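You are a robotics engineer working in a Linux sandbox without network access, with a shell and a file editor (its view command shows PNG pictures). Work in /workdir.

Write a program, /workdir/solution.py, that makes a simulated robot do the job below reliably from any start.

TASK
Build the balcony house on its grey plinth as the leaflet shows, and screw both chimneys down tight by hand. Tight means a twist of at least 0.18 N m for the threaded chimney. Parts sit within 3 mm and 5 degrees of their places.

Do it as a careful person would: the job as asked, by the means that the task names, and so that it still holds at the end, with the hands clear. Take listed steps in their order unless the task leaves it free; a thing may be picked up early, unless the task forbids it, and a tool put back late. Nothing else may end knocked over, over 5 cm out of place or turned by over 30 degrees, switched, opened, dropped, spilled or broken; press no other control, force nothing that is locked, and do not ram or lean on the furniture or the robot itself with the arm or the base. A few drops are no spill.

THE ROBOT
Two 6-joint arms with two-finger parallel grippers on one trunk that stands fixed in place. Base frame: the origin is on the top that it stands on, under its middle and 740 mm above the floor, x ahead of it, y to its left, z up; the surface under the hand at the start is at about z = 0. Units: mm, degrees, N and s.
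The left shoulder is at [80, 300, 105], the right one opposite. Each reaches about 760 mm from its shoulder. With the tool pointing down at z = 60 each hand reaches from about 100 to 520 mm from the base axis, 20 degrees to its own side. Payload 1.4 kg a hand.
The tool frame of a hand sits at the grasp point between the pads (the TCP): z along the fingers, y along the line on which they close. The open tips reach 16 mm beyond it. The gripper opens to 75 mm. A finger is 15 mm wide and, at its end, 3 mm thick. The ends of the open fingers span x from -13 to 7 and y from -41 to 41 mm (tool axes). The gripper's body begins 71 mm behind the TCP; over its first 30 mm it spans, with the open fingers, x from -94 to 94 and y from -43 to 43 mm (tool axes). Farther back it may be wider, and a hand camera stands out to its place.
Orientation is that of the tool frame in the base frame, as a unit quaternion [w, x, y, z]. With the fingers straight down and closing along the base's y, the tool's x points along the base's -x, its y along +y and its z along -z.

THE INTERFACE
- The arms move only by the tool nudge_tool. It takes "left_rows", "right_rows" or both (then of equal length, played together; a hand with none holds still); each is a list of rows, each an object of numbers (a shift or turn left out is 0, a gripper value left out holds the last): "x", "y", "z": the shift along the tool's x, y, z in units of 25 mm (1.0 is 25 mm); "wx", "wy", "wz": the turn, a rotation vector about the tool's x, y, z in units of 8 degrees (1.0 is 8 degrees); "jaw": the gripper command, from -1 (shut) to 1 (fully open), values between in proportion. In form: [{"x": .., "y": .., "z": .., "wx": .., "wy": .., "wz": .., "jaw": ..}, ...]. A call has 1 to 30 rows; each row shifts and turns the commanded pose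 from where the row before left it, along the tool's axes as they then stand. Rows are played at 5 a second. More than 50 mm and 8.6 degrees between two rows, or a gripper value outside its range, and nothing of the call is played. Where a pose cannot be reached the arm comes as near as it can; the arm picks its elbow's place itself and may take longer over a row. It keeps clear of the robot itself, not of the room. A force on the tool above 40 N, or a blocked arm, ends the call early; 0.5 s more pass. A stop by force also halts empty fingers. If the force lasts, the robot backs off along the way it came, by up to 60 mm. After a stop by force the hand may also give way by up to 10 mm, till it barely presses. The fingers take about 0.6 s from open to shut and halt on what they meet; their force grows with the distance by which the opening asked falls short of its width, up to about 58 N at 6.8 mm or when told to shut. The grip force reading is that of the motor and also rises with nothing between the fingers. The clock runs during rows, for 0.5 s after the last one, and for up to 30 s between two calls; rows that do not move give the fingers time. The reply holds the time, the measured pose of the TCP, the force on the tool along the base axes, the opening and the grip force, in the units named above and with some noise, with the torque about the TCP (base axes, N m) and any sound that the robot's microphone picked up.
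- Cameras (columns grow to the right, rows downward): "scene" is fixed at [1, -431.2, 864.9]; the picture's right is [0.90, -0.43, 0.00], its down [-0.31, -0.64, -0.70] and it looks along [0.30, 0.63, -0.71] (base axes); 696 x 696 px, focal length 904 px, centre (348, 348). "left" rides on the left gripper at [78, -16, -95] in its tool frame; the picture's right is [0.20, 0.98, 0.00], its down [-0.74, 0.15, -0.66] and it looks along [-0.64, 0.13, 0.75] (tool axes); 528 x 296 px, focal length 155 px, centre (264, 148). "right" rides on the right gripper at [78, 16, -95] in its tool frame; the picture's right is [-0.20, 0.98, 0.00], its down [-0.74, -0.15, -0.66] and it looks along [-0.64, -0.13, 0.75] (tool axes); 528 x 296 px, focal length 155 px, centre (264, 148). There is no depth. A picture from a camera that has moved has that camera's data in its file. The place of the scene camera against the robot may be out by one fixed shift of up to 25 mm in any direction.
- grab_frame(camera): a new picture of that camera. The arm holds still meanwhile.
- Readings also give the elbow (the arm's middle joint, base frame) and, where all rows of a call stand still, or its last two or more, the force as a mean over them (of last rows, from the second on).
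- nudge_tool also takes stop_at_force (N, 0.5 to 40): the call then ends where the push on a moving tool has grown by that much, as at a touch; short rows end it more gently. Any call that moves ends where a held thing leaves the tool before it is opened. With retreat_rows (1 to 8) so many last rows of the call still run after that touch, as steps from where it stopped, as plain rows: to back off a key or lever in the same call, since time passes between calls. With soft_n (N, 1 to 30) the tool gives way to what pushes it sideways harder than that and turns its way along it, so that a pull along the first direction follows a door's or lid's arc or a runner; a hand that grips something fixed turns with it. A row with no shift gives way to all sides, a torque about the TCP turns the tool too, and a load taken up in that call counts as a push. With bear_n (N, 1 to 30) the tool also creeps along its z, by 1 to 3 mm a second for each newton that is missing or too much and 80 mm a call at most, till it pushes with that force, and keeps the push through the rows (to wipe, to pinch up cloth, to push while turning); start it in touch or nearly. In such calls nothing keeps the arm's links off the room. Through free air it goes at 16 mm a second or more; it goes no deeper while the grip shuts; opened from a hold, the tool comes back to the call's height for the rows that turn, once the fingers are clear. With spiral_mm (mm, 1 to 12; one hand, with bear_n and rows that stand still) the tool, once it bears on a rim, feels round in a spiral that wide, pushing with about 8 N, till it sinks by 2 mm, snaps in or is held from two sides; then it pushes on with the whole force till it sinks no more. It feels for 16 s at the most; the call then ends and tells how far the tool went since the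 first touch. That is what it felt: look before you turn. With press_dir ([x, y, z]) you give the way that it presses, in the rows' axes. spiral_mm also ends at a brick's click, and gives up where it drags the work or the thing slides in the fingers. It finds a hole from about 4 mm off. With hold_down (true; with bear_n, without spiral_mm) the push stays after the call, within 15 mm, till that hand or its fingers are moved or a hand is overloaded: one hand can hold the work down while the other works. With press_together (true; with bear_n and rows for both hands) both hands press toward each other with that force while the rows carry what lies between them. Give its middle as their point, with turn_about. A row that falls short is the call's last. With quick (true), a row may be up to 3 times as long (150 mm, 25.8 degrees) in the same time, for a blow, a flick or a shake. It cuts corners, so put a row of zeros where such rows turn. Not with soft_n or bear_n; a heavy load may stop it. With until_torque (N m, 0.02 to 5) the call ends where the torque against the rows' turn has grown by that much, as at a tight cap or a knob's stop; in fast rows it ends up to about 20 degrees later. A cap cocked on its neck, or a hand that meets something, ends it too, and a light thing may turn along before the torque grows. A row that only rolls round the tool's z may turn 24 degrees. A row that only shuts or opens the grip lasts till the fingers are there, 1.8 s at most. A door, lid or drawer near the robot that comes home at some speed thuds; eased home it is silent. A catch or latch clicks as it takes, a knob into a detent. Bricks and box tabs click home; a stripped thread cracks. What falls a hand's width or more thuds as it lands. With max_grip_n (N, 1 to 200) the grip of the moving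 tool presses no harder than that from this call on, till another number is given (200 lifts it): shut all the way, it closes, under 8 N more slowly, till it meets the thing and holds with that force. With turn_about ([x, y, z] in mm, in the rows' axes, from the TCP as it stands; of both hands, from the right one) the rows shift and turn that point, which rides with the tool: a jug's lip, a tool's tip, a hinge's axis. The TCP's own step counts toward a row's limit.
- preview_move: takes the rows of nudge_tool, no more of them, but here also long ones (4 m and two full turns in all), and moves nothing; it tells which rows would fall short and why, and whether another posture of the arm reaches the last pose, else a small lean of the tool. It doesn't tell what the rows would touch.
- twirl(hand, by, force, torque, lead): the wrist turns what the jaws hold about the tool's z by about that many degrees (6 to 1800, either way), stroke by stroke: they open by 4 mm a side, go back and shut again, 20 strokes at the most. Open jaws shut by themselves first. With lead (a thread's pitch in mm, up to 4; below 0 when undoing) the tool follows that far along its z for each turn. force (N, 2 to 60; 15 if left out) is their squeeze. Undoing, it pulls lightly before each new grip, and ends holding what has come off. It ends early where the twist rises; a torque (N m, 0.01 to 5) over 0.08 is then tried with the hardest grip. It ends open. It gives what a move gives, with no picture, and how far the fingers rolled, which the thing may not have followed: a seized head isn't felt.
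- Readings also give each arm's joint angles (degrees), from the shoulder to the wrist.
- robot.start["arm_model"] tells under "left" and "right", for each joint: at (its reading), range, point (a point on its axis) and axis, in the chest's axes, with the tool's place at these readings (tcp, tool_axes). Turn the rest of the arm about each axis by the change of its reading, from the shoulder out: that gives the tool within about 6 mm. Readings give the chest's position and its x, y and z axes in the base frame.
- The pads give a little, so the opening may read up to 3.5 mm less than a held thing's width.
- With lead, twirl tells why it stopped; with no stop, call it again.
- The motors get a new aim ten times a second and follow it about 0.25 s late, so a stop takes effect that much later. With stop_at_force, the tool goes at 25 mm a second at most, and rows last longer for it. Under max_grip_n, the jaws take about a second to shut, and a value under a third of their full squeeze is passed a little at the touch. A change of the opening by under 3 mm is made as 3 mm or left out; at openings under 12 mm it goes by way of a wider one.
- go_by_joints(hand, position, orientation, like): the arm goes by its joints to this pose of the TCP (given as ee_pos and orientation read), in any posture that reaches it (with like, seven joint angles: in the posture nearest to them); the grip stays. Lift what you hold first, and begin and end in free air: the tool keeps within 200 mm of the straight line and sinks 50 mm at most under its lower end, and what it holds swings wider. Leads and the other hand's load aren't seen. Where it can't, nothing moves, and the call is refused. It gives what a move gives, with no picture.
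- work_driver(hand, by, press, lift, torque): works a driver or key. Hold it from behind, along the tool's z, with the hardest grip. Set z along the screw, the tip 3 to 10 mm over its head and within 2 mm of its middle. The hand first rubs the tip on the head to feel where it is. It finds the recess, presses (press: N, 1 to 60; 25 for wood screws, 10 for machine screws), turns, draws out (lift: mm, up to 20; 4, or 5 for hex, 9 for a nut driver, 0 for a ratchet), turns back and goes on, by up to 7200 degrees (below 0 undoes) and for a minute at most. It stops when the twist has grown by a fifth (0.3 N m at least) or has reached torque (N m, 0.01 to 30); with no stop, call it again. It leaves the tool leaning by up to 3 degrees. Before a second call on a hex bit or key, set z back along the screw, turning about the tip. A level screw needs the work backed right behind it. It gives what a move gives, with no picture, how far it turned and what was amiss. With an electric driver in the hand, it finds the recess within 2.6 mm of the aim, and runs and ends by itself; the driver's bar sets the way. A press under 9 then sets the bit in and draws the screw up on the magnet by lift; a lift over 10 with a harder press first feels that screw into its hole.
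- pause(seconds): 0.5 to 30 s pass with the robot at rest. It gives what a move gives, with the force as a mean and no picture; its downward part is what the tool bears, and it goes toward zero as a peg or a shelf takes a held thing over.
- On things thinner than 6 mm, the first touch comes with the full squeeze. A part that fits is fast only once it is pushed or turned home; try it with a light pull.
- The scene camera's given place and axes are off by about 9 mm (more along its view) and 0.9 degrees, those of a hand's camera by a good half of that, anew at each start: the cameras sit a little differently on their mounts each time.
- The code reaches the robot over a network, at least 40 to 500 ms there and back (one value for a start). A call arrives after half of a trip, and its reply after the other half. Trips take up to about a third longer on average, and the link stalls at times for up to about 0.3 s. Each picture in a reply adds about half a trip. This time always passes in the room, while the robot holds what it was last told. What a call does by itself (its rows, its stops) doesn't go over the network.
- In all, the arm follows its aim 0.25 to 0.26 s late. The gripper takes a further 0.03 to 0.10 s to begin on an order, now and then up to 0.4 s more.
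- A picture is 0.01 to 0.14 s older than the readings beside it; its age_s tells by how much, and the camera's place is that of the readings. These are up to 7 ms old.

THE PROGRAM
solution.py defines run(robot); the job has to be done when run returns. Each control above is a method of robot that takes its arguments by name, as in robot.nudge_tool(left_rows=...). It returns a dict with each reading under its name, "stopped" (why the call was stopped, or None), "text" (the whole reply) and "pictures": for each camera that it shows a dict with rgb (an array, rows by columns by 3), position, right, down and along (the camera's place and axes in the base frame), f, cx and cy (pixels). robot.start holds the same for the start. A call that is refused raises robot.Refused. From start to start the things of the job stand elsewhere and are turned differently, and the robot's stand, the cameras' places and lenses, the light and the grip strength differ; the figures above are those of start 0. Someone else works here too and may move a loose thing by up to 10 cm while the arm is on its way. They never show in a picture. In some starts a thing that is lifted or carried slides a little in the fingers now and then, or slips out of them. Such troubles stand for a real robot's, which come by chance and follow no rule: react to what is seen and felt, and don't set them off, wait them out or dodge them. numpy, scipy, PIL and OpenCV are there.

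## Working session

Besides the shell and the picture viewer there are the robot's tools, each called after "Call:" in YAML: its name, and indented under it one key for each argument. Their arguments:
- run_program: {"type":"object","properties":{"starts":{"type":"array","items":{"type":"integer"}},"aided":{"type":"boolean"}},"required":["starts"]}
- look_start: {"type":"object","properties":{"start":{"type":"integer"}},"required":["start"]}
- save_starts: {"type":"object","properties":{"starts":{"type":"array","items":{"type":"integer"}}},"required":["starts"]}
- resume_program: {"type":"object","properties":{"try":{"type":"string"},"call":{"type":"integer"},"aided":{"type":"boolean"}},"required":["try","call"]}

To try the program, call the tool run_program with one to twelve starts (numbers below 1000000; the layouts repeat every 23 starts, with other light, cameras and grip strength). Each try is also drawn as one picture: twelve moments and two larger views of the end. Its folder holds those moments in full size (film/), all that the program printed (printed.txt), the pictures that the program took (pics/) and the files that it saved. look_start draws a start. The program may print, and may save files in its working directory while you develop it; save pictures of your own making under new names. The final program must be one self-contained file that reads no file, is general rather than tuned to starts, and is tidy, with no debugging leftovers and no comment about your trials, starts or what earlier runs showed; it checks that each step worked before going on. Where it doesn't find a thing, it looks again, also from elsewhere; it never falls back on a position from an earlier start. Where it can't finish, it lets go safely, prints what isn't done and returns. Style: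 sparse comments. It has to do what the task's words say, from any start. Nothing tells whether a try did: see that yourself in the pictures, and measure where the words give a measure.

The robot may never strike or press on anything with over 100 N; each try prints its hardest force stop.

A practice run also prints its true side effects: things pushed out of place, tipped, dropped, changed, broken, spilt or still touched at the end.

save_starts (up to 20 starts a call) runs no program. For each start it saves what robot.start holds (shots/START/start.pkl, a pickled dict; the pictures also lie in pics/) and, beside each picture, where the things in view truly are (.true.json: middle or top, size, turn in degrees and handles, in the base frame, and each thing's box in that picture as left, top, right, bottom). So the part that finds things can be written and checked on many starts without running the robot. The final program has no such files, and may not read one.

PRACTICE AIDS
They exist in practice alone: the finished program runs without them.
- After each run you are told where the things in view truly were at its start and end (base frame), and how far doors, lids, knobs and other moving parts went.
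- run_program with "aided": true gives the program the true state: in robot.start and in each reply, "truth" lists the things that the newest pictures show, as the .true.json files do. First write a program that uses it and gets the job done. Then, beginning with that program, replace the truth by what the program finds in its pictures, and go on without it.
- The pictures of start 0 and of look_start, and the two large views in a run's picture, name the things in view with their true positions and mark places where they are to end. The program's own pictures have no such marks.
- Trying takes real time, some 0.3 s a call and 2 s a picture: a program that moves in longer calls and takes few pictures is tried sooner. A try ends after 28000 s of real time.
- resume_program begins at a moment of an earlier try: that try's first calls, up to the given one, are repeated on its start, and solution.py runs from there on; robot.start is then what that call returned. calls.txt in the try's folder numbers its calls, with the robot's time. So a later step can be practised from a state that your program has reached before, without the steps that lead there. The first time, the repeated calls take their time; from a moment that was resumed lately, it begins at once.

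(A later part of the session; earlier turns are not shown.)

```bash
cd /workdir && cat src/watch.py
```

```text
from plan import *

# ---------------------------------------------------------------- looking and calibrating

HAND_VIEW_SPREAD = (0.3, 0.3, 0.3, 0.07, 0.07, 0.07)
SCENE_VIEW_SPREAD = (1.0, 1.0, 1.0, 0.03, 0.03, 0.03)
FINE = (4.0, 2.5, 1.5, 1.2)
Shot = collections.namedtuple("Shot", "view arm q swing")


def fit_mount(arm, views):
    """Finds a hand camera's place from the open fingers in the mean of its pictures."""
    picture = dict(arm.robot.start["pictures"][arm.hand], rgb=np.mean([v.rgb for v in views], 0))
    fingers = Node(shift(500 * UP), shape=hand_shape(FULLY_OPEN, 0))
    camera = Node(fingers.T @ arm.given_mount, spread=ERROR_SPREAD[12:18])
    palm = Node(fingers.T, shape=Shape([box(ROBOT, -120, 12, -80, 80, -135, -57)]))
    view = View(picture, camera, [palm])
    Matcher(view).search([fingers], camera, camera.spread)
    outlines = align([view], [fingers], [camera], reaches=(3.0, 2.0, 1.5, 1.2))
    log("mount", arm.hand, twist(inv(camera.prior) @ camera.T), agreement(outlines))  # DEV
    if agreement(outlines)[0] > 0.5:
        arm.error[12:18] = arm.expected[12:18] = twist(inv(camera.prior) @ camera.T)
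        arm.certainty[12:18, 12:18] = normal_equations(outlines, [camera], 1.5)[0]


class Watch(Room):
    """Keeps the room's model true by looking."""

    def __init__(self, robot):
        super().__init__(robot)
        self.scene_node = Node(camera_pose(robot.start["pictures"]["scene"]), spread=(14, 14, 14, 0.6, 0.6, 0.6))
        self.greys, self.hints, self.just_lost, self.surveyed = {}, [], False, False

    def scene(self):
        picture = self.robot.grab_frame(camera="scene")["pictures"]["scene"]
        node = Node(self.scene_node.T, spread=SCENE_VIEW_SPREAD)
        bodies = [MAST_BODY] + [body for arm in self.arms for body in arm.bodies()]
        return View(picture, node, bodies, self.greys.get("scene"))

    def look(self, arm):
        for _ in range(3):
            before = arm.tool
            picture = self.robot.grab_frame(camera=arm.hand)["pictures"][arm.hand]
            arm.note_pose(camera_pose(picture) @ inv(arm.given_mount))
            if apart(before, arm.tool)[0] < 0.6:
                break
            log("still moving", apart(before, arm.tool), level=2)  # DEV
        node = Node(arm.tool @ arm.mount(), spread=HAND_VIEW_SPREAD)
        own = arm.bodies()
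        bodies = [MAST_BODY, *arm.other.bodies(), *own[:3], Node(inv(arm.mount()), node, shape=own[-1].shape)]
        return View(picture, node, bodies, self.greys.get(arm.hand))

    def lookouts(self, arm, point, farthest):
        """Free postures from which a hand's camera sees a point, and the ways from the point to the camera."""
        q = RANDOM.uniform((-100, -30, 35, -10, 25, -112), (85, 50, 135, 84, 155, 112), (5000, 6))
        tools = arm.model(q)[-1]
        x, y, z = apply_all(inv(tools @ arm.mount()), point[None])[:, 0].T
        hand = apply_all(tools, hand_shape(FULLY_OPEN, 0).corners[::3])
        good = (abs(x) < 0.8 * z) & (abs(y + 0.35 * z) < 0.4 * z) & (abs(hand[..., :2] - (270, 0)) < (230, 760)).all((1, 2))
        q, out = q[good], (tools[good] @ arm.mount())[:, :3, 3] - point
        free = self.clearance(arm, q, FULLY_OPEN, self.obstacles(arm), self.unknown_height) > AMPLE - 0.1
        q, out = q[free], out[free]
        hidden = cast(point, unit(out), [p for p in self.parts if norm(p.middle - point) > 1])[0] < norm(out)
        distance = norm(out) + 150 * hidden
        best = np.argsort(distance)[:max(6, (distance < farthest).sum())]
        return q[best], unit(out[best])

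    def tour(self, arm, points, farthest, side=0 * UP):
        """Looks at each point from a posture unlike the others, and rather from a given side."""
        chosen, shots = [np.r_[arm.q, 0 * UP]], []
        for point in points:
            ways = np.hstack(self.lookouts(self.use(arm), point, farthest))
            if len(ways):
                unlike = norm((ways[:, None] - chosen) * (1, 1, 1, 1, 1, 0.5, 100, 100, 100)).min(1)
                chosen.append(ways[(unlike + 300 * ways[:, 6:] @ side).argmax()])
        chosen = [way[:6] for way in chosen[1:]]
        while chosen:
            self.travel(arm, chosen.pop(abs(np.array(chosen) - arm.q).max(1).argmin()), FULLY_OPEN)
            shots.append(Shot(self.look(arm), arm, arm.q, arm.swing))
        return shots

    def views_of(self, point, count, farthest, side=0 * UP):
        arm = min(self.arms, key=lambda arm: norm(arm.foot - point))
        return [shot.view for shot in self.tour(arm, [point] * count, farthest, side)]

    def calibrate(self, shots, scenes, reaches=(2.0, 1.2)):
        """Fits the arms' errors, the cameras and the parts to all the pictures together."""
        def predicted(shot, error):
            return shot.arm.model(shot.q, shot.swing, error)[-1] @ shot.arm.mount(error)

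        def solve(H, g):
            n, m = len(g), len(ERROR_MEAN)
            H, g = np.pad(H, (0, 2 * m)), np.pad(g, (0, 2 * m))
            own = {arm: slice(n + k * m, n + k * m + m) for k, arm in enumerate(self.arms)}
            for arm, e in own.items():
                H[e, e], g[e] = arm.certainty, arm.certainty @ (arm.error - arm.expected)
            for k, (shot, J) in enumerate(zip(shots, slopes)):
                node, v, e = shot.view.node, slice(6 * k, 6 * k + 6), own[shot.arm]
                H[e, v] = -J / node.spread ** 2
                H[v, e] = H[e, v].T
                H[e, e] -= H[e, v] @ J.T
                g[e] += H[e, v] @ twist(inv(node.prior) @ node.T)
            step = np.linalg.solve(H, g)
            for arm, e in own.items():
                arm.error = arm.error - step[e]
            for shot in shots:
                shot.view.node.prior = predicted(shot, shot.arm.error)
            return step[:n]

        slopes, nudges = [], 0.01 * np.eye(len(ERROR_MEAN))
        for shot in shots:
            prior = shot.view.node.prior = predicted(shot, shot.arm.error)
            slopes.append(100 * twist(inv(prior) @ np.array([predicted(shot, shot.arm.error + d) for d in nudges])))
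        parts = [part for part in self.parts if part.name != "leaflet"]
        for part in parts:
            part.ground(30, 20)
        views, nodes = [shot.view for shot in shots] + scenes, [shot.view.node for shot in shots] + [self.scene_node]
        outlines = align(views, parts, nodes + parts, self.parts, reaches, solve)
        for leaflet in self.named("leaflet"):
            leaflet.ground(20, 5)
            align(views, [leaflet], [leaflet], self.parts, (9.0, 6.0, *FINE))
        for arm in self.arms:
            arm.node.T = arm.model(arm.q, arm.swing)[-1]
        return outlines

    def place_shot(self, shot, spread):
        """Finds where a picture was taken from; tells whether the known parts fit it."""
        node = shot.view.node
        parts = [part for part in self.parts if part.name != "leaflet"]
        node.put(shot.arm.model(shot.q, shot.swing)[-1] @ shot.arm.mount(), 3 * np.array(spread))
        Matcher(shot.view).search(parts, node, spread, self.parts, count=int(300 * spread[0]))
        share, amount = agreement(align([shot.view], parts, [node], self.parts))
        log("shot", shot.arm.hand, spread[0], twist(inv(node.prior) @ node.T), round(share, 2), round(amount), level=2)  # DEV
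        node.spread = np.array(HAND_VIEW_SPREAD)
        return share > 0.52 and amount > 50

    def place_shots(self, shots, scenes):
        placed = []
        for shot in shots * 2:
            if all(shot is not other for other in placed):
                before = sum(other.arm is shot.arm for other in placed)
                mm, degrees = (13, 2.7) if before < 2 else (6, 1.5) if before < 5 else (3, 0.6)
                if self.place_shot(shot, (mm,) * 3 + (degrees,) * 3):
                    placed.append(shot)
                    if before in (1, 4):
                        self.calibrate(placed, scenes, (1.5,))
        self.calibrate(placed, scenes)
        return placed

    def first_sight(self, views):
        """Finds what the scene camera shows, and from that how it hangs over the table."""
        grey = self.greys["scene"] = commonest_grey(np.concatenate([view.table_colours() for view in views]))
        for view in views:
            view.node, view.grey = self.scene_node, grey
        for name in STOCK:
            before = len(self.parts)
            hunt([name], views, self.parts, slack=6 if before < 2 else 3 if before < 4 else 2)
            if before < len(self.parts) < 9:
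                self.calibrate([], views)
        log("first sight", len(self.parts), self.missing())  # DEV
        if len(self.parts) < 3:
            raise Setback("the kit is not in sight")

    def first_tour(self, arm):
        middles = np.array([part.middle for part in self.parts if part.name != "leaflet"])
        near = np.resize(middles[np.argsort(norm(middles - arm.foot))], (8, 3))
        shots = self.tour(arm, (near + near.mean(0)) / 2, 430)
        views = [shot.view for shot in shots]
        fit_mount(arm, views)
        grey = self.greys[arm.hand] = commonest_grey(np.concatenate([view.table_colours() for view in views]))
        for view in views:
            view.grey, view.robot_bodies[-1].T = grey, inv(arm.mount())
        return shots

    def forget(self, part):
        self.parts.remove(part)
        self.hints = [part.middle * (1, 1, 0) + 25 * UP] + self.hints[:3]
        self.just_lost = True

    def refind_house(self, views, without=None):
        """Refines where the house stands, searching ever wider if it has been moved."""
        plinth, before, tries = self.plinth, self.plinth.T, []
        bodies = [part for part in self.house() if part is not without]
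        for slide, view in [(0, None), *itertools.product((6, 20, 45, 60), views[-3:])]:
            plinth.T, views[-1].node.T = before, views[-1].node.prior
            if slide:
                Matcher(view).search(bodies, plinth, (slide, slide, 0, 0, 0, slide / 3), self.parts, (5.0, 2.4, 1.6))
            plinth.ground(2, 1.5)
            outlines = align(views, bodies, [plinth, views[-1].node], self.parts, FINE)
            tries.append((agreement(outlines)[0], plinth.T))
            doubtful = any(share < 0.68 and amount > 60 for share, amount in (agreement(outlines, None, v) for v in views))
            if max(t[0] for t in tries) > 0.6 and (len(tries) > len(views) or not doubtful):
                break
        share, plinth.T = max(tries, key=lambda t: t[0])
        log("house", twist(inv(before) @ plinth.T), np.array([t[0] for t in tries]), [np.round(agreement(outlines, None, v), 2) for v in views])  # DEV
        if share < 0.4:
            plinth.T = before
            raise Setback("the house is not to be seen in its place")

    def take_stock(self, views):
        """Forgets the loose parts whose places these pictures show empty; tells whether there were any."""
        gone = []
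        for part in self.loose():
            near = [view for view in best_views(views, part.middle, 2, 12)
                    if norm(part.middle - view.eye) < min(0.09 * part.shape.radius, 2.8) * view.f]
            copy, others = Part(part.name, part.T), [p for p in self.parts if p is not part]
            copy.loosen(3, 3)
            merit = rate(copy, align(near, [copy], [copy], others, (3.0, 1.5)), near, others)
            log("stock", part.name, part.middle, merit, copy.dbg, [v.f for v in near]) if merit is not None and merit < 0.35 else 0  # DEV
            if merit is not None and merit < 0.15:
                gone.append(part)
        for part in gone:
            self.forget(part)
        return bool(gone)

    def make_sure(self, parts, views):
        """Takes the best reading of these parts, if need be after looks at their fronts, and drops false ones."""
        rated = []
        for part in parts:
            near, others = best_views(views, part.middle, 7), [p for p in self.parts if p is not part]
            for last in (False, False, False, True):
                merit, best = best_reading(part, near, others)
                if last or best.plain or best.name not in FRONTED:
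                    break
                log("unsure", part.name, part.middle)  # DEV
                more = self.views_of(best.middle, 2, 330, -best.world[:3, 1])
                near += more
                views += more
            rated.append((merit, at_rest(merit, best, near, others) if best.base is None else best))
        self.parts = [part for part in self.parts if part not in parts]
        for merit, part in sorted(rated, key=lambda r: -r[0]):
            if merit > 0.8 * least_merit(part.name) and lacking(part.name, self.parts):
                self.parts.append(part)

    def track_down(self, name, point, views, duds):
        """Takes a closer look at what may be a missing part; tells whether there was anything to look at."""
        merit, part = locate(name, point, views, self.parts, duds)
        log("sighted", name, merit, part.middle, part.world[2, :3])  # DEV
        if merit < 0.22:
            return False
        self.parts += [part] * (merit > 0.5)
        try:
            views += self.views_of(part.middle, 4, 150 + part.shape.radius)
        finally:
            self.parts = [p for p in self.parts if p is not part]
        merit, part = locate(name, part.middle, best_views(views, part.middle, 7) or views[-1:], self.parts, duds, part)
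        if merit > least_merit(name):
            self.parts.append(part)
            self.make_sure([part], views)
            part = self.parts[-1]  # DEV
        else:
            duds.append(part.middle)
        log("located", name, merit, part.middle, part.world[2, :3], part.base, getattr(part, "dbg", 0))  # DEV
        snap("located" + name, views[-4:], [Outline(v, part, self.parts) for v in views[-4:]]); keep_views(self, views)  # DEV
        return True

    def search(self, needed=STOCK):
        """Looks for missing parts where they were last, then all over the table for needed or bulky ones."""
        middle = np.mean(self.hints or [part.middle for part in self.parts], 0)
        grid = sorted(lattice((170, 430), np.arange(-600, 601, 300), [25]).reshape(-1, 3), key=lambda p: norm(p - middle))
        duds, keen = collections.defaultdict(list), 2 * len(self.hints) * self.just_lost
        for k, point in enumerate(self.hints * 2 + grid):
            if not any(k < keen or name in needed or SHAPES[name].radius > 40 for name in set(self.missing()) - set(FIXTURES)):
                break
            views = self.views_of(point, 5, 360)
            for arm in self.arms:
                self.park(arm)
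            views.append(self.scene())
            if k < keen and self.named("plinth"):
                with contextlib.suppress(Setback):
                    self.refind_house(views)
                self.take_stock(views)
            else:
                self.make_sure(hunt(self.missing(), views, self.parts), views)
            for name in (name for name in self.missing() if name in TOPPLED):
                for _ in range(lacking(name, self.parts) + 1):
                    if not lacking(name, self.parts) or not self.track_down(name, point, views, duds[name]):
                        break
            log("searched", point, self.missing())  # DEV
        self.just_lost = False
        if set(self.missing()) <= set(FIXTURES):
            self.hints = []

    def keep_out_of_sight(self, arm):
        """Lets a parked arm rest farther out if it hides the site from the scene camera."""
        eye = self.scene_node.T[:3, 3]
        sight = self.plinth.middle + RANDOM.uniform(-100, 100, (200, 3)) - eye
        if (cast(eye, unit(sight), arm.bodies())[0] < norm(sight)).mean() > 0.1:
            arm.rest_reach = REST_STRETCHED
        log("rest", arm.hand, arm.rest_reach)  # DEV

    def survey(self):
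        """Gets the arms clear, finds the kit, and learns the errors of arms and cameras."""
        self.parts, self.strip, scenes = [], None, [self.scene()]
        for arm in (arm for arm in self.arms if arm.tool[2, 3] < self.unknown_height):
            arm.line(raised(arm.tool, max(0, 165 - arm.tool[2, 3])), 30, opening=FULLY_OPEN)
            outward = SIDE[arm.hand] * heading(arm.tool[:3, 3] - arm.foot)
            arm.play(np.linspace(arm.q, rest_joints(arm, outward), 9)[1:])
        for arm in self.arms:
            self.park(arm)
        scenes.append(self.scene())
        self.first_sight(scenes)
        middle = np.mean([part.middle for part in self.parts], 0)
        order = sorted(self.arms, key=lambda arm: norm(arm.foot - middle))
        shots = self.place_shots([shot for arm in order for shot in self.first_tour(arm)], scenes)
        views = scenes[1:] + [shot.view for shot in shots]
        self.dev_shots = shots, scenes  # DEV
        self.make_sure(self.parts, views)
        log("reviewed", len(shots), len(self.parts), self.missing())  # DEV
        self.make_sure(hunt(STOCK, views, self.parts), views)
        log("hunted", self.missing())  # DEV
        self.search()
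        if not any(norm(a.middle - b.middle) < 500 for a in self.named("plinth") for b in self.named("leaflet")):
            raise Setback("the plinth or its leaflet is not in sight")
        corners = np.concatenate([apply(p.world, p.shape.corners) for p in self.loose() + [self.plinth]])
        self.strip = np.array([(40, corners[:, 1].min()), (455, corners[:, 1].max())])
        for arm in order[::-1]:
            big = sorted((p.middle for p in self.parts if 60 < p.shape.radius < 200), key=lambda p: norm(p - arm.foot))
            shots += [shot for shot in self.tour(arm, big[:6 if arm is order[0] else 3], 230)
                      if self.place_shot(shot, (2, 2, 2, 0.4, 0.4, 0.4))]
        outlines = self.calibrate(shots, scenes, (2.0, 1.4, 1.2))
        log("calibrated", len(shots), agreement(outlines), self.missing(), "rms", np.sqrt(np.mean([twist(inv(s.view.node.prior) @ s.view.node.T) ** 2 for s in shots], 0)))  # DEV
        for arm in self.arms: log(arm.hand, arm.error, level=2)  # DEV
        log("leaflets", [(p.T[:2, 3].round(), heading(p.T[:, 0]).round()) for p in self.named("leaflet")])  # DEV
        if agreement(outlines)[0] < 0.5:
            raise Setback("the pictures do not agree with one another")
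        self.keep_out_of_sight(order[1])
        self.surveyed = True
```

```bash
cd /workdir && cat src/find.py && cat t12.py && cat replay.py
```

```text
from see import *

# ---------------------------------------------------------------- finding things

STOCK = {"plinth": 1, "roof": 1, "floor": 1, "door": 1, "shutter": 2, "door rack": 1, "peg rack": 1,
         "leaflet": 2, "upper storey": 1, "ground storey": 1, "handrail": 1, "baluster": 4, "chimney": 2}
FIXTURES = ("door rack", "peg rack", "leaflet")
SYMMETRY = {"roof": 2, "handrail": 2, "door": 2, "shutter": 2, "door rack": 2, "peg rack": 2,
            "chimney": 8, "baluster": 24}
LOOKALIKES = [("ground storey", "upper storey"), ("door rack", "peg rack")]
PANELS = ("door", "shutter")
FRONTED = ("plinth", "ground storey", "floor", "upper storey")
FACING_ROBOT = rz(-90)
RACK_FLOOR = 6.0
SIDES_DOWN = [rx(90), ry(90), rx(-90), ry(-90), rx(180)]
TOPPLED = {"ground storey": SIDES_DOWN, "upper storey": SIDES_DOWN, "door": SIDES_DOWN[:2],
           "shutter": SIDES_DOWN[:2], "floor": [rx(188.4), rx(90)], "baluster": [rx(90)],
           "roof": [rx(221.5), rx(180), ry(90)], "handrail": [rx(90)], "chimney": [rx(85.2), rx(180)]}


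def twins(name):
    """The turns that leave a part looking the same."""
    return rz(np.linspace(0, 360, SYMMETRY.get(name, 1), endpoint=False))


def bottom(name, poses):
    return (poses[..., 2, :3] @ SHAPES[name].corners.T).min(-1) + poses[..., 2, 3]


def on_table(name, poses):
    return raised(poses, -bottom(name, poses))


@functools.cache
def rests(name):
    """Poses in which a part may lie at the origin, the upright one first."""
    return on_table(name, np.array([np.eye(4), *TOPPLED.get(name, [])]))


def tipping(a, b):
    """The least turn from one direction to another, as a rotation vector."""
    return unit(np.cross(a, b)) * np.degrees(np.arccos(np.clip((a * b).sum(-1, keepdims=True), -1, 1)))


def turned_about(point, v):
    return shift(point) @ untwist(np.concatenate([0 * v, v], -1)) @ shift(-point)


class Part(Node):
    """A thing of the kit. Its base is the height that it rests at, or None if it is propped up."""

    def __init__(self, name, T, base=0.0):
        super().__init__(T, shape=SHAPES[name])
        self.name, self.base, self.plain = name, base, False

    @property
    def racked(self):
        return self.base == RACK_FLOOR

    @property
    def upset(self):
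        return bool(self.base is None or self.world[2, 2] < 0.9)

    def level(self, base):
        """The nearest pose in which the part would rest at that height."""
        T, ups = self.world, (rests(self.name)[:, None] @ twins(self.name))[..., 2, :3].reshape(-1, 3)
        T = T @ turned_about(self.shape.middle, tipping(ups[(ups @ T[2, :3]).argmax()], T[2, :3]))
        return raised(on_table(self.name, T), base)

    def off(self, T):
        return norm(apply(T, self.shape.corners) - apply(self.world, self.shape.corners)).max()

    def loosen(self, slide, swivel, rise=0.25, tilt=0.15):
        """Sets the spread round the present pose, given along and across the table."""
        R = self.world[:3, :3] ** 2
        self.put(self.T, np.sqrt(np.square([(slide, slide, rise), (tilt, tilt, swivel)]) @ R).ravel())

    def ground(self, slide, swivel):
        """As loosen, round the pose in which the part rests."""
        if self.base is None:
            return self.loosen(slide, swivel, slide, swivel)
        self.loosen(slide, swivel)
        self.prior = self.level(self.base)

    def depth_in(self, other):
        """How deep the middles of this part's solids lie in another's."""
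        p = apply(inv(other.world) @ self.world, (self.shape.low + self.shape.high) / 2)[:, None]
        return np.minimum(p - other.shape.low, other.shape.high - p).min(2).max()


def backdrop(view, rays, known):
    """How far rays go and what paint they meet, the leaflet's foot being blank."""
    depth, hit = cast(view.eye, rays, [*known, *view.robot_bodies])[:2]
    return depth, np.where((hit == PAPER) & (view.eye[2] + depth * rays[:, 2] < 22), WHITE, hit)


def sightings(view, name, known):
    """Places on the table where a picture shows a part's paint that nothing known explains."""
    shape = SHAPES[name]
    paint, step, height = shape.paint[0], max(3.0, shape.radius / 16), 16 if name == "plinth" else shape.middle[2]
    grid = lattice(np.arange(-60, 720, step), np.arange(-860, 860, step), [height])[:, :, 0]
    uv = view.project(grid)
    mass = lookup(view.paint_maps[paint], uv) / np.float32(255) * view.within(uv)
    mass[(mass < 0.4) | (norm(grid - view.eye) > min(0.15 * shape.radius, 3.2) * view.f)] = 0
    if name.endswith("rack"):
        mass *= np.any([norm(grid - k.middle) < 130 for k in known if k.name in PANELS], 0)
    hit = backdrop(view, unit(grid[mass > 0] - view.eye), known)[1]
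    mass[mass > 0] *= ~np.isin(hit, (paint, ROBOT, PAPER, STEEL))
    size = 0.3 * shape.radius / step
    peak = cv2.GaussianBlur(mass, (0, 0), size) - 0.8 * cv2.GaussianBlur(mass, (0, 0), 3 * size)
    i, j = np.nonzero((peak == cv2.dilate(peak, np.ones((int(2 * size) * 2 + 1,) * 2))) & (peak > 0.08))
    return [(peak[i[k], j[k]], grid[i[k], j[k]], view) for k in np.argsort(-peak[i, j])[:7]]


def gathered(seen, radius):
    """Joins sightings of the same place: spots with their views, the likeliest first."""
    while seen:
        peaks, spots = (np.array([s[k] for s in seen]) for k in (0, 1))
        near = norm(spots[:, None] - spots) < radius
        group = near[(near @ peaks ** 2).argmax()]
        yield sorted((s[1:] for s, inside in zip(seen, group) if inside),
                     key=lambda s: norm(s[0] - s[1].eye) / s[1].f + 9 * (not best_views([s[1]], s[0], 1, 30)))
        seen = [s for s, inside in zip(seen, group) if not inside]


def guesses(matcher, name, spot, known):
    """The poses round a spot that suit one picture best."""
    shape, view, base = SHAPES[name], matcher.view, RACK_FLOOR * (name in PANELS)
    pixels = shape.radius * view.f / norm(spot - view.eye)
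    blurs = (5.0, 2.4, 1.6) if pixels > 70 else (2.4, 1.6, 1.0) if pixels > 15 else (1.6, 1.0, 1.0)
    starts, swivel = raised(rz(np.arange(0, 360 / SYMMETRY.get(name, 1), 22.5)), base), 7
    starts = shift((spot - apply_all(starts, shape.middle[None])[:, 0]) * (1, 1, 0)) @ starts
    if name == "leaflet":
        offsets = lattice((-40, 10, 60), (-90, -30, 30, 90), [-spot[2]]).reshape(-1, 3)
        starts, swivel = shift(spot + offsets) @ FACING_ROBOT, 2.5
    found = []
    for T in starts:
        part = Part(name, T, base)
        part.loosen(min(2 + shape.radius / 7, 22), swivel)
        found.append((matcher.search([part], part, part.spread, known, blurs, 400), part))
    found.sort(key=lambda f: -f[0])
    return [part for score, part in found[:3] if score > max(0.2, 0.75 * found[0][0])]


def rate(part, outlines, views, others, benefit=0.15):
    """Tells from 0 to 1 how well a part suits the pictures; None if they hardly show it."""
    edges, amount = agreement(outlines, part)
    if amount < 3 + part.shape.radius / 5:
        return None
    colour = colour_agreement(views, part, [k for k in others if k is not part])
    part.dbg = edges, colour, amount  # DEV
    return edges * min(1.0, benefit + colour)


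def judge(part, views, known, slack=1.0):
    others = [k for k in known if k is not part]
    part.loosen(6, 6, *((6, 6) if part.base is None else (0.25 * slack ** 2, 0.15 * slack)))
    merit = rate(part, align(views, [part], [part], others), views, others)
    return 0.0 if merit is None or any(part.depth_in(k) > 3.5 for k in others) else merit


def best_views(views, point, count, rim=3):
    views = [v for v in views if v.within(v.project(point), rim)
             and cast(v.eye, unit([point - v.eye]), v.robot_bodies)[0][0] > norm(point - v.eye)]
    return sorted(views, key=lambda v: norm(point - v.eye) / v.f)[:count]


def lacking(name, known):
    return STOCK[name] - sum(part.name == name for part in known)


def least_merit(name):
    return 0.3 if name == "leaflet" else 0.5


def best_reading(part, views, others, slack=1.0):
    """Tries a part as its lookalike and turned round; gives the merit and the best of them."""
    names = next((group for group in LOOKALIKES if part.name in group), [part.name])
    turns = [np.eye(4), rx(180)][:1 + part.upset]
    if part.name == "handrail":  # alike on both sides, and nearly so one hole along
        turns = [turns[-1 if part.world[2, 2] < 0 else 0] @ shift((x, 0, 0)) for x in (0, -PEG_PITCH, PEG_PITCH)]
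    if part.name not in (*SYMMETRY, "leaflet"):
        turns += [T @ rz(180) for T in turns]
    middle, rated = part.shape.middle, []
    for name, half_turn in itertools.product(names, turns):
        option = Part(name, part.world @ shift(middle) @ half_turn @ shift(-middle), part.base)
        merit = judge(option, views, others, slack)
        amount = sum(Outline(view, option, others).weight.sum() for view in views) if len(turns) > 1 else 1
        rated.append((merit * amount ** 0.5, merit, option))
    log("reading", part.name, [np.round(r[:2], 2) for r in rated], level=2)  # DEV
    first, second = (sorted(rated, key=lambda r: -r[0]) * 2)[:2]
    close = first is not second and second[0] > 0.75 * first[0]
    lead = paint_lead(views, first[2], second[2], others) if close else np.inf
    _, merit, best = second if lead < -1 / min(len(views), 3) else first
    best.plain = len(views) > 2 and abs(lead) > 1.1
    log("paint lead", lead, level=2) if close else 0  # DEV
    return merit, best


def one_hole_along(part, views, known):
    """Whether this is the handrail, and the pictures show it a hole's distance from where it is thought to be."""
    if part.name != "handrail":
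        return False
    others = [k for k in known if k is not part]
    shifted = [Part(part.name, part.world @ shift((k * PEG_PITCH, 0, 0))) for k in BOTH]
    log("one hole", [round(paint_lead(views, option, part, others), 2) for option in shifted])  # DEV
    return any(paint_lead(views, option, part, others) > 0.4 for option in shifted)


def at_rest(merit, part, views, others):
    """Takes a part as lying flat on the table or standing in its rack, if that suits the pictures as well."""
    for base in (RACK_FLOOR, 0.0) if part.name in PANELS and part.world[2, 2] > 0.9 else (0.0,):
        flat = Part(part.name, part.level(base), base)
        gap, flat.plain = part.off(flat.T), part.plain
        if gap < 2 or gap < 9 and judge(flat, views, others) > 0.92 * merit:
            return flat
    return part


def hunt(names, views, known, slack=1.0):
    """Adds to the known parts, and gives, the upright ones of these kinds that one view shows and others bear out."""
    seen, count = {name: [] for name in names if lacking(name, known)}, len(known)
    for view, name in itertools.product(views, seen):
        seen[name] += sightings(view, name, known)
    for name, shape in ((name, SHAPES[name]) for name in seen):
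        for group in itertools.islice(gathered(seen[name], 8 + shape.radius / 2), lacking(name, known) + 3):
            for spot, view in group[:2 * bool(lacking(name, known))]:
                matcher, some = Matcher(view, shape.paint[0]), list(dict.fromkeys([view] + best_views(views, spot, 5)))
                rated = [(judge(part, some[:3], known, slack), part) for part in guesses(matcher, name, spot, known)]
                merit, part = max(rated, key=lambda r: r[0], default=(0, None))
                if merit > 0.6 * least_merit(name):
                    merit, part = best_reading(part, some, known, slack)
                log("hunt", name, spot, len(group), merit, level=2)  # DEV
                if merit > least_merit(name) and lacking(part.name, known):
                    known.append(part)
                    break
    return known[count:]


# ---------------------------------------------------------------- finding a fallen part, however it lies

SKETCH_POINTS = 72


@functools.cache
def sketches(name):
    """A part's edges as seen from all round: the directions, and for each the points, tangents, weights and inner sides."""
    part, k = Part(name, shift(300 * UP)), np.arange(140)
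    cameras = shift(part.middle) @ rz(137.5 * k) @ ry(np.degrees(np.arccos(1 - (k + 0.5) / 70))) @ shift(-330 * UP)
    picture, rows = dict(rgb=np.zeros((200, 200, 3)), f=2200 / part.shape.radius ** 0.5, cx=100, cy=100), []
    for camera in cameras:
        o = Outline(View(picture, Node(camera)), part)
        some = np.resize(np.argsort(-o.weight * RANDOM.uniform(0.3, 1, len(o.weight))), SKETCH_POINTS)
        rows.append(np.c_[o.points, o.along, o.weight, o.inward][some].T)
    return -cameras[:, :3, 2], np.float32(rows)


class Clues:
    """What one picture shows of a missing part round a point: edges, and paint that nothing known explains."""

    def __init__(self, view, name, point, known):
        self.view, self.name, self.scale = view, name, view.f / norm(point - view.eye)
        uv = lattice(*(np.arange(1.5, n, 3) for n in view.size)).swapaxes(0, 1)
        depth, hit = (cv2.resize(np.float32(a).reshape(uv.shape[:2]), view.size, interpolation=cv2.INTER_NEAREST)
                      for a in backdrop(view, view.rays(uv.reshape(-1, 2)), known))
        areas = [view.paint_maps[paint] / np.float32(255) * cv2.erode(np.float32(~np.isin(hit, (paint, ROBOT, PAPER))), None)
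                 for paint in dict.fromkeys(SHAPES[name].paint) if paint != DARK]
        self.area, self.depth = sum(areas), depth
        self.field = cv2.merge([view.grain, *(cv2.Sobel(areas[0], -1, *d, scale=0.4) for d in ((1, 0), (0, 1)))])

    def votes(self, points):
        uv = self.view.project(points)
        shown = self.view.within(uv) & (norm(points - self.view.eye) < lookup(self.depth, uv, cv2.INTER_NEAREST) + 5)
        return np.array([lookup(self.area, uv) * shown, shown])

    def scores(self, poses, blur, count):
        """For each pose, the sums of edges met, of paint met and of edges in sight."""
        view, blur, out = self.view, max(1.0, blur * self.scale), []
        field = cv2.GaussianBlur(self.field, (0, 0), blur) * blur
        directions, drawings = sketches(self.name)
        middle = np.float32(SHAPES[self.name].middle)[:, None]
        for C in np.array_split(np.float32(inv(view.node.world) @ poses), len(poses) // 1500 + 1):
            drawing = drawings[((inv(C)[:, :3, 3] - middle.T) @ directions.T).argmax(1), :, :count]
            p, t = C[:, :3, :3] @ drawing[:, :3] + C[:, :3, 3:], C[:, :3, :3] @ drawing[:, 3:6]
            inner = 0.65 * p + 0.35 * (C[:, :3, :3] @ middle + C[:, :3, 3:])
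            x, within = (c[:, :2] / np.maximum(c[:, 2:], 1) for c in (p, inner))
            uv, within = (c.swapaxes(1, 2) * np.float32(view.f) + np.float32(view.centre) for c in (x, within))
            du, dv = (t[:, :2] - x * t[:, 2:]).swapaxes(0, 1)
            found, length = lookup(field, uv), du * du + dv * dv + 1e-6
            edges = ((found[..., 0] * (dv * dv - du * du) - 2 * found[..., 1] * du * dv) / length
                     + (found[..., 3] * du - found[..., 2] * dv) * drawing[:, 7] / np.sqrt(length))
            shown = view.within(uv) & (np.sqrt((p * p).sum(1)) < lookup(self.depth, uv, cv2.INTER_NEAREST) + 5)
            weight = drawing[:, 6] * shown / drawing[:, 6].sum(1, keepdims=True)
            out.append([(weight * value).sum(1) for value in (edges, lookup(self.area, within), 1)])
        return np.concatenate(out, 1)


def scatter(name, point, clues, known, duds, count=30000):
    """Random poses lying on whatever is under them, most of them where the pictures show stray paint."""
    shape, cell = SHAPES[name], 4.0
    span = np.arange(-280, 281, cell)
    grid, above = lattice(span, span, [0])[:, :, 0] + point * (1, 1, 0), point + 9000 * UP
    rays = unit(grid - above)
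    relief = (above[2] + rays[..., 2] * cast(above, rays.reshape(-1, 3), known)[0].reshape(len(span), -1)).clip(0)
    odds = 0
    for height in {round(h / 8) * 8 for h in apply_all(rests(name), shape.middle[None])[:, 0, 2]}:
        paint, shown = sum(clue.votes(grid + (relief + height)[..., None] * UP) for clue in clues)
        odds = np.maximum(odds, paint / (shown + 1))
    odds = odds * (abs(grid[..., :2] - (310, 0)) < (370, 850)).all(2)
    for dud in duds:
        odds = odds * (norm(grid - dud * (1, 1, 0)) > 10 + shape.radius / 2)
    odds = (odds ** 3 * np.exp(-(norm(grid - point) / 200) ** 2)).ravel() + 1e-9
    spots = grid.reshape(-1, 3)[RANDOM.choice(len(odds), count, p=odds / odds.sum())]
    spots += RANDOM.normal(size=(count, 3)) * (1, 1, 0) * (2 + shape.radius / 8)
    tilts = RANDOM.normal(size=(count, 3)) * RANDOM.choice((0, 0, 0, 10, 25, 70), (count, 1))
    poses = rz(RANDOM.uniform(0, 360, count)) @ RANDOM.choice(rests(name), count) @ turned_about(shape.middle, tilts)
    poses = on_table(name, shift(spots - apply_all(poses, shape.middle[None])[:, 0]) @ poses)
    lift = np.zeros(count)
    for corner in sketches(name)[1][::3, :3, 0]:
        p = poses[:, :3, :3] @ corner + poses[:, :3, 3]
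        i, j = np.rint((p - grid[0, 0])[:, :2].T / cell).astype(int).clip(0, len(span) - 1)
        lift = np.maximum(lift, relief[i, j] - p[:, 2])
    return raised(poses, lift * (np.arange(count) % 4 > 0))


def locate(name, point, views, known, duds=(), guess=None):
    """The pose round a point that suits all the pictures best: its merit and the part."""
    shape, clues = SHAPES[name], [Clues(view, name, point, known) for view in views]

    def score(poses, blur, count):
        edges, paint, shown = sum(clue.scores(poses.reshape(-1, 4, 4), blur, count) for clue in clues)
        return (edges / (shown + 1) * (0.25 + paint / (shown + 0.5))).reshape(poses.shape[:-2])

    poses, size = scatter(name, point, clues, known, duds), 1.5 + shape.radius / 9
    scores = score(poses, size, 30)
    for keep, tries, share in ((250, 24, 1), (120, 30, 0.85), (60, 50, 0.7), (30, 70, 0.5), (16, 90, 0.35), (10, 120, 0.25)):
        poses, blur = poses[np.argsort(-scores)[:keep]], share * size
        steps = RANDOM.normal(size=(2, keep, tries, 3)) * np.linspace(0, blur, tries)[:, None]
        poses = shift(steps[0]) @ poses[:, None] @ turned_about(shape.middle, steps[1] * 85 / shape.radius)
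        scores = score(poses, blur, SKETCH_POINTS)
        poses, scores = poses[np.arange(keep), scores.argmax(1)], scores.max(1)
    rated = []
    for part in [Part(name, T, None) for T in poses[np.argsort(-scores)]] + [guess] * bool(guess):
        if part is guess or len(rated) < 3 and all(norm(part.middle - other.middle) > 4 for _, other in rated):
            near = best_views(views, part.middle, 7)
            merit, part = best_reading(part, near, known)
            rated.append((float(merit * min(1, len(near) / 3 + 0.1)), part))
    log("locate", name, np.sort(scores)[::-3], [(round(m, 2), p.middle.round()) for m, p in rated], level=2)  # DEV
    return max(rated, key=lambda r: r[0])
def log(*a, level=1): pass  # DEV
def snap(*a): pass  # DEV
def record(*a): pass  # DEV
exec(open('/workdir/replay.py').read())
import time
runs=sorted((r.split('/')[-1] for p in sys.argv[2:] for r in glob.glob(f'runs/{p}*')),key=lambda r:int(r.split('start')[1])%23)
f=lambda p:(*p.T[:2,3].round().astype(int).tolist(),round(float(heading(p.T[:,0]))))
for run in runs[int(sys.argv[1])::2]:
    job,views,scene=survey_of(run); t=time.process_time(); out=[]
    for L in job.named('leaflet'):
        a=f(L); L.ground(20,5); O=align([scene]+views,[L],[L],job.parts,(9,6,*FINE)); out.append(f'{a[:2]}->{f(L)} {agreement(O)[0]:.2f}')
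    print('%02d'%(int(run.split('start')[1])%23),run[9:],*out,'%.1fs'%(time.process_time()-t),flush=True)
exec(open('/workdir/load.py').read())
import glob
class Tape:
    """Pictures of a run by call number."""
    def __init__(s,run):
        s.run=run; d=f'/workdir/runs/{run}'
        grabs=[int(l.split()[0]) for l in open(d+'/calls.txt') if 'grab_frame' in l]
        pics=sorted((f for f in glob.glob(d+'/pics/*.png') if not f.split('/')[-1].startswith('000_')),key=lambda f:int(f.split('/')[-1].split('_')[0]))
        s.ok=len(grabs)==len(pics); s.pics=dict(zip(grabs,pics)); s.log=open(d+'/log.txt').read().splitlines() if os.path.exists(d+'/log.txt') else []
    def grab_frame(s,camera):
        j=json.load(open(s.f[:-3]+'json')); j['rgb']=cv2.imread(s.f)[...,::-1].copy()
        return {'pictures':{camera:j}}
    def last(s,n,cam):
        return [f for k,f in s.pics.items() if k<=n and cam in f.split('/')[-1]][-1]
    def view(s,job,n,arm=None,f=None):
        job.robot=s; s.f=f or s.last(n,arm.hand if arm else 'scene')
        return job.look(arm) if arm else job.scene()
def snap(*a): pass
def survey_of(run):
    """The job after its survey, with the survey's hand views and the parked scene view."""
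    n=sorted(int(f.split('_')[-1][:-4]) for f in glob.glob(f'/workdir/runs/{run}/ck_*.pkl'))[1]
    job=ck(run,n); t=Tape(run); arms={a.hand:a for a in job.arms}; views=[]
    def parked():
        for a in job.arms: a.rest_reach=REST_FOLDED; a.q=rest_joints(a); a.node.T=a.model(a.q)[-1]; a.width=75
    ks=[k for k in t.pics if k<=n]
    for k in ks:
        hand=t.pics[k].split('_')[-1][:-4]
        if hand in arms and k+1 not in t.pics:
            parked(); views.append(t.view(job,k,arms[hand],t.pics[k]))
    parked(); scene=t.view(job,0,None,[t.pics[k] for k in ks if 'scene' in t.pics[k]][1])
    return job,views,scene
```

```bash
cd /workdir && cat src/parts.py && sed -n 60,200p src/plan.py
```

```text
from solid import *

# ---------------------------------------------------------------- the kit and the robot's body

PEG_PITCH = 36
PEG_X = [k * PEG_PITCH for k in (-1.5, -0.5, 0.5, 1.5)]


def storey(height, slots, half, frame, paint):
    solids = [box(WHITE, -70, 70, -10.5, 23.3, 0, height)]
    walls = [-70] + [x + k * half for x in slots for k in BOTH] + [70]
    solids += [box(WHITE, a, b, -20, -10.5, 0, height) for a, b in zip(walls[::2], walls[1::2])]
    for x in slots:
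        solids += [box(paint, x - w, x + w, *y, 0, 4.7) for w, y in ((half, (-20, -10.5)), (frame, (-23.3, -20)))]
        solids += [box(paint, x + k * frame, x + k * (frame + 8), -23.3, -20, 0, height - 0.8)
                   for k in BOTH]
    return solids + [hole(45 * k, 0.3, z, 4.2) for k in BOTH for z in (0, height)]


def panel(paint, half, pane, sill):
    return [box(paint, -half, half, -4, 4, 0, 62.8)] + [
        patch(DARK, 1.3 * k, pane * k, y, sill, 57) for k in BOTH for y in (-4, 4)]


SOLIDS = {
    "plinth": [box(STONE, -84.7, 84.7, -59.7, 59.7, 0, 19.7)]
    + [drum(STEEL, 45 * k, 28, 19.7, 212, 2.9) for k in BOTH]
    + [box(BLUE, 68 * k - 4.2, 68 * k + 4.2, -36.2, -27.8, 19.7, 90) for k in BOTH],
    "ground storey": storey(70, [0], 18.5, 15, BLUE)
    + [patch(RED, 23 * k, 70 * k, -20, 0, 20) for k in BOTH]
    + [patch(BLUE, 34.3 * k, 55.7 * k, -20, 30, 55) for k in BOTH],
    "door": panel(GREEN, 18, 11.8, 40.2),
    "floor": [box(BROWN, -78, 78, -27.5, 47.5, 0, 6.8), box(BROWN, -78, 78, -47.5, -27.5, 0, 17.8)]
    + [hole(45 * k, 22.5, z, 4.6) for k in BOTH for z in (0, 6.8)]
    + [hole(x, -37.5, 17.8, 4.8) for x in PEG_X],
    "upper storey": storey(72, [-30, 30], 14.5, 11, RED),
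    "shutter": panel(YELLOW, 14, 8.9, 43),
    "baluster": [drum(BLUE, 0, 0, *d, sides=12) for d in (
        (0, 10, 3.8), (10, 13.5, 6.3), (13.5, 19, 4.4, 6.2), (19, 29.3, 6.2, 4.4),
        (29.3, 32, 6.3), (32, 39.4, 2.9))],
    "handrail": [box(RED, -70, 70, -8, 8, 0, 10.8)] + [hole(x, 0, z, 4) for x in PEG_X for z in (0, 10.8)],
    "roof": [beam(CLAY, -88, 88, [(-46, 0), (46, 0), (46, 5), (11, 21.5), (-11, 21.5), (-46, 5)]),
             box(CLAY, -88, 88, -11, 11, 20, 36)] + [hole(45 * k, 0, z, 4) for k in BOTH for z in (0, 36)],
    "chimney": [drum(WHITE, 0, 0, *d, sides=8) for d in (
        (0, 24, 10.1), (24, 26.8, 12.1), (26.8, 30, 12.1, 5.8))] + [hole(0, 0, z, 5.4) for z in (0, 30)],
    "door rack": [box(WOOD, -85, 85, -15, 15, 0, 17.8)],
    "peg rack": [box(WOOD, -85, 85, -14, 14, 0, 15)]
    + [hole(x, 0, 15, 5) for x in (-63, -21, 21, 63)],
    "leaflet": [beam(PAPER, -211, 211, [(-96.5, 0), (-94, 0), (51.5, 263.5), (49.5, 264.5)]),
                box(PAPER, -211, 211, -90, 96.5, 0, 1.5)],
}
SHAPES = {name: Shape(solids) for name, solids in SOLIDS.items()}

# Sections of a finger from its tip back: z, least x, inner and outer y.
FINGER = np.array([(14.6, -4.4, 0, 2.75), (3.6, -16, 0.4, 4.8), (-11.8, -29.3, 0.95, 7.6),
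                   (-51.2, -63.5, 3.4, 24.2), (-62, -100, 4.1, 26)])
FINGER_FACE = 5.8
# Capsules round the arm: frame, two ends, radius.
LIMBS = [(0, (0, 0, -85), (5, 0, -30), 45), (1, (0, -16, 0), (0, 16, 0), 40),
         (1, (0, 0, 40), (0, 0, 230), 35), (2, (0, -16, 0), (0, 16, 0), 40),
         (2, (-55, -16, 20), (-55, 16, 20), 36), (2, (-52, 0, 40), (0, 0, 250), 31),
         (3, (0, -12, 0), (0, 12, 0), 34), (3, (-70, 0, 72), (0, 0, 72), 34),
         (3, (-10, 0, 20), (-10, 0, 60), 34), (5, (0, 0, 0), (0, 0, 65), 30)]
MAST = [((-12, 0, 0), (-12, 0, 35), 66), ((-15, 0, 60), (-165, 0, 580), 36),
        ((-155, 0, 600), (-145, 0, 740), 60)]


@functools.lru_cache(8)
def hand_shape(width, rim):
    half = width / 2
    solids = [box(ROBOT, -102, 8 + rim, -max(43, half + 26 + rim), max(43, half + 26 + rim), -130, -64 + rim)]
    for k in BOTH:
        rings = [np.array([(x - rim, a - rim, z), (FINGER_FACE + rim, a - rim, z),
                           (FINGER_FACE + rim, b + rim, z), (x - rim, b + rim, z)]) + (0, half, rim)
                 for z, x, a, b in FINGER]
        solids += [(ROBOT, a * (1, k, 1), b * (1, k, 1), "sharp") for a, b in zip(rings, rings[1:])]
    return Shape(solids)


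LIMB_SHAPES = {k: Shape([limb(a, b, r + 3) for j, a, b, r in LIMBS if j == k]) for k in (0, 1, 2, 3, 5)}
LIMB_SHAPES[6] = Shape([box(ROBOT, -15, 100, -36, 36, -135, -104)])
MAST_BODY = Node(np.eye(4), shape=Shape([limb(*m) for m in MAST]))
    + spots((-36, 0, 36), (-6, 6), [5.4], 2, 10.8, 2),
    "roof": spots((-70, 70), [0], [29.4], 1, 22, 14) + spots((-72, 72), [0], [18], 2, 36, 8)
    + spots((-24, 0, 24), (-9, 9), [18], 2, 36, 3),
    "chimney": spots([0], [0], [13], 1, 22.5, 2) + spots((-2, 2), [0], [15], 2, 30, 5),
}
# Let go in the first attitude, a part drops into the second.
TIPPED = {"handrail": [(rx(40), rx(0))], "roof": [(rx(42), rx(0))], "chimney": [(rx(102), rx(85.2))],
          "floor": [(T, rx(0)) for T in (rx(-35), rx(35), ry(-30), ry(30))]}
# The leaflet's order. A part has its seat on a host, meets its guide at entry above the seat,
# and is let go at release above it.
Step = collections.namedtuple("Step", "name host seat entry release")
STEPS = [Step("ground storey", "plinth", (0, 27.7, 19.7), 192.3, 0),
         Step("door", "ground storey", (0, -15.25, 4.7), 65.3, 22),
         Step("floor", "plinth", (0, 5.5, 89.7), 122.3, 0),
         Step("upper storey", "plinth", (0, 27.7, 96.5), 115.5, 0),
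         *[Step("shutter", "upper storey", (30 * k, -15.25, 4.7), 67.3, 24) for k in BOTH],
         *[Step("baluster", "floor", (x, -37.5, 7.8), 10, 0) for x in PEG_X],
         Step("handrail", "floor", (0, -37.5, 39.8), 7.4, 0),
         Step("roof", "plinth", (0, 28, 168.5), 43.5, 0),
         *[Step("chimney", "plinth", (45 * k, 28, 204.5), 7.5, 0) for k in BOTH]]
Leg = collections.namedtuple("Leg", "part arm take opening grasp width place rest twin final")
Stop = collections.namedtuple("Stop", "place rest cost to_go arrive leave")
Drag = collections.namedtuple("Drag", "arm grasp width path")
HULL_CUTS = {"plinth": range(6), "floor": (0, 1, 2), "roof": (0, 1, 2), "baluster": (0, 5, 6)}


class Stuck(Setback):
    def __init__(self, part):
        super().__init__(f"neither hand can get at the {part.name}")
        self.part = part


def hulls(name, T):
    """A thing as rounded boxes: frame, half sizes, radius."""
    if name == "leaflet":
        return [(T @ shift((0, -23.5, 132)) @ rx(-29) @ shift((0, 20, 0)), np.array([211, 20, 151]), 4)]
    shape, cuts = SHAPES[name], HULL_CUTS.get(name, (0, None))
    bounds = [(shape.low[a:b].min(0), shape.high[a:b].max(0)) for a, b in zip(cuts, cuts[1:])]
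    return [(T @ shift((low + high) / 2), (high - low) / 2, 0) for low, high in bounds]


def capsule(T, a, b, radius):
    a, b = apply(T, [a, b])
    frame = shift((a + b) / 2)
    frame[:3, :3] = np.linalg.svd([b - a])[2].T
    return frame, np.array([norm(b - a) / 2, 0, 0]), radius


@functools.cache
def skin(name):
    points = []
    for T, half, _ in hulls(name, np.eye(4)):
        grid = lattice(*(np.linspace(-h, h, int(h / 8) + 2) for h in half)).reshape(-1, 3)
        points.append(apply(T, grid[np.isclose(abs(grid), half).any(1)]))
    return np.concatenate(points)


def gaps(points, radii, obstacles, enough=AMPLE):
    """For each row of spheres, the least clearance from the obstacles."""
    flat = np.ascontiguousarray(points.reshape(-1, 3).T, np.float32)
    r = np.broadcast_to(np.float32(radii), points.shape[:-1]).ravel()
    least = np.full(len(r), enough, float)
    for T, half, radius in obstacles:
        reach = np.float32(abs(T[:3, :3]) @ half + radius + enough)
        near = np.nonzero(abs(flat[1] - np.float32(T[1, 3])) - r < reach[1])[0]
        for axis in (0, 2):
            near = near[abs(flat[axis, near] - T[axis, 3]) - r[near] < reach[axis]]
        if len(near):
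            out = abs((flat[:, near].T - T[:3, 3]) @ T[:3, :3]) - half
            gap = norm(out.clip(0)) + out.max(1).clip(None, 0) - radius - r[near]
            least[near] = np.minimum(least[near], gap)
    return least.reshape(points.shape[:-1]).min(-1)


def beads(a, b, radius, spacing=None):
    count = int(norm(np.subtract(a, b)) / (spacing or 1.3 * radius)) + 2
    return np.c_[np.linspace(a, b, count), np.full(count, radius)]


@functools.cache
def hand_spheres(hand):
    """Centres, radii with a margin, and the way in which each moves with the jaws."""
    finger = []
    for z in (14.5, 9, 2, -7, -18, -32, -48, -59):
        x, inner, outer = (np.interp(-z, -FINGER[:, 0], FINGER[:, k]) for k in (1, 2, 3))
        r, y = (outer - inner) / 2, (outer + inner) / 2
        finger.append(beads((x - 1 + r, y, z), (7 - r, y, z), r + 0.5 + (14.5 - z) / 25, 5 + 2 * r))
    finger = np.concatenate(finger)
    y = -20 * SIDE[hand]
    body = np.concatenate([beads((-86, k, -78), (-8, k, -78), 21) for k in (-26, 0, 26)] + [
        beads((80, y, -106), (88, y, -122), 25), beads((15, y / 2, -123), (60, y, -123), 19)])
    spheres = np.r_[finger, finger * (1, -1, 1, 1), body]
    return spheres[:, :3], spheres[:, 3], np.repeat([0.5, -0.5, 0], [len(finger), len(finger), len(body)])


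def hand_points(hand, opening):
    centres, radii, side = hand_spheres(hand)
    return centres + np.multiply.outer(opening, side)[..., None] * (0, 1, 0), radii


LIMB_SPHERES = [(k, beads(a, b, r + 7)) for k, a, b, r in LIMBS[2:]]
FEET = [(shift(foot(hand)), np.array(half), radius) for hand in SIDE for half, radius in (((42, 100, 20), 0), ((0, 0, 60), 60))]


def opening_for(width):
    return np.minimum(width + FINGER_PLAY, FULLY_OPEN)


def from_feet(points):
    return (points - np.where(points[..., 1:2] > 0, foot("left"), foot("right"))) * (1, 1, 0)


def way_up(tools):
    """Straight up, but slanting outward under an arm's shoulder."""
    out = from_feet(tools[..., :3, 3])
    return UP + unit(out) * ((UNDER_SHOULDER - norm(out)) / 60).clip(0, 0.7)[..., None]


def backed(tools, distance):
    """Tool poses drawn back as nearly along the way up as the plane of the fingers allows."""
    across, way = tools[..., :3, 1], way_up(tools)
    return shift(distance * unit(way - across * (across * way).sum(-1)[..., None])) @ tools


@functools.cache
def grasps(name, spare=False):
    """Tool poses in a part's frame, with their widths and costs."""
    found = []
    for point, axis, width, cost in PINCHES[name] + (SPARE_PINCHES[name] if spare else []):
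        across = (rz(90), np.eye(4), rx(90))[axis]
        flips = (0,) if name in SYMMETRY and axis < 2 else (0, 180)
        points, radii = hand_points("left", opening_for(width))
        for flip, lean in itertools.product(flips, np.arange(-180, 180, 7.5) if spare else range(-42, 71, 7)):
            T = shift(point) @ across @ rz(flip) @ ry(180 - lean) @ shift(-PAD * UP)
            if gaps(apply(T, points)[None], radii, hulls(name, np.eye(4)))[0] > 0:
                awkward = abs(lean - TURNING_LEAN) / 5 if name == "chimney" else abs(lean) / 30
                found.append((T, width, cost + (0 if spare else awkward)))
    return tuple(np.array(column) for column in zip(*found))


@functools.lru_cache(6)
```

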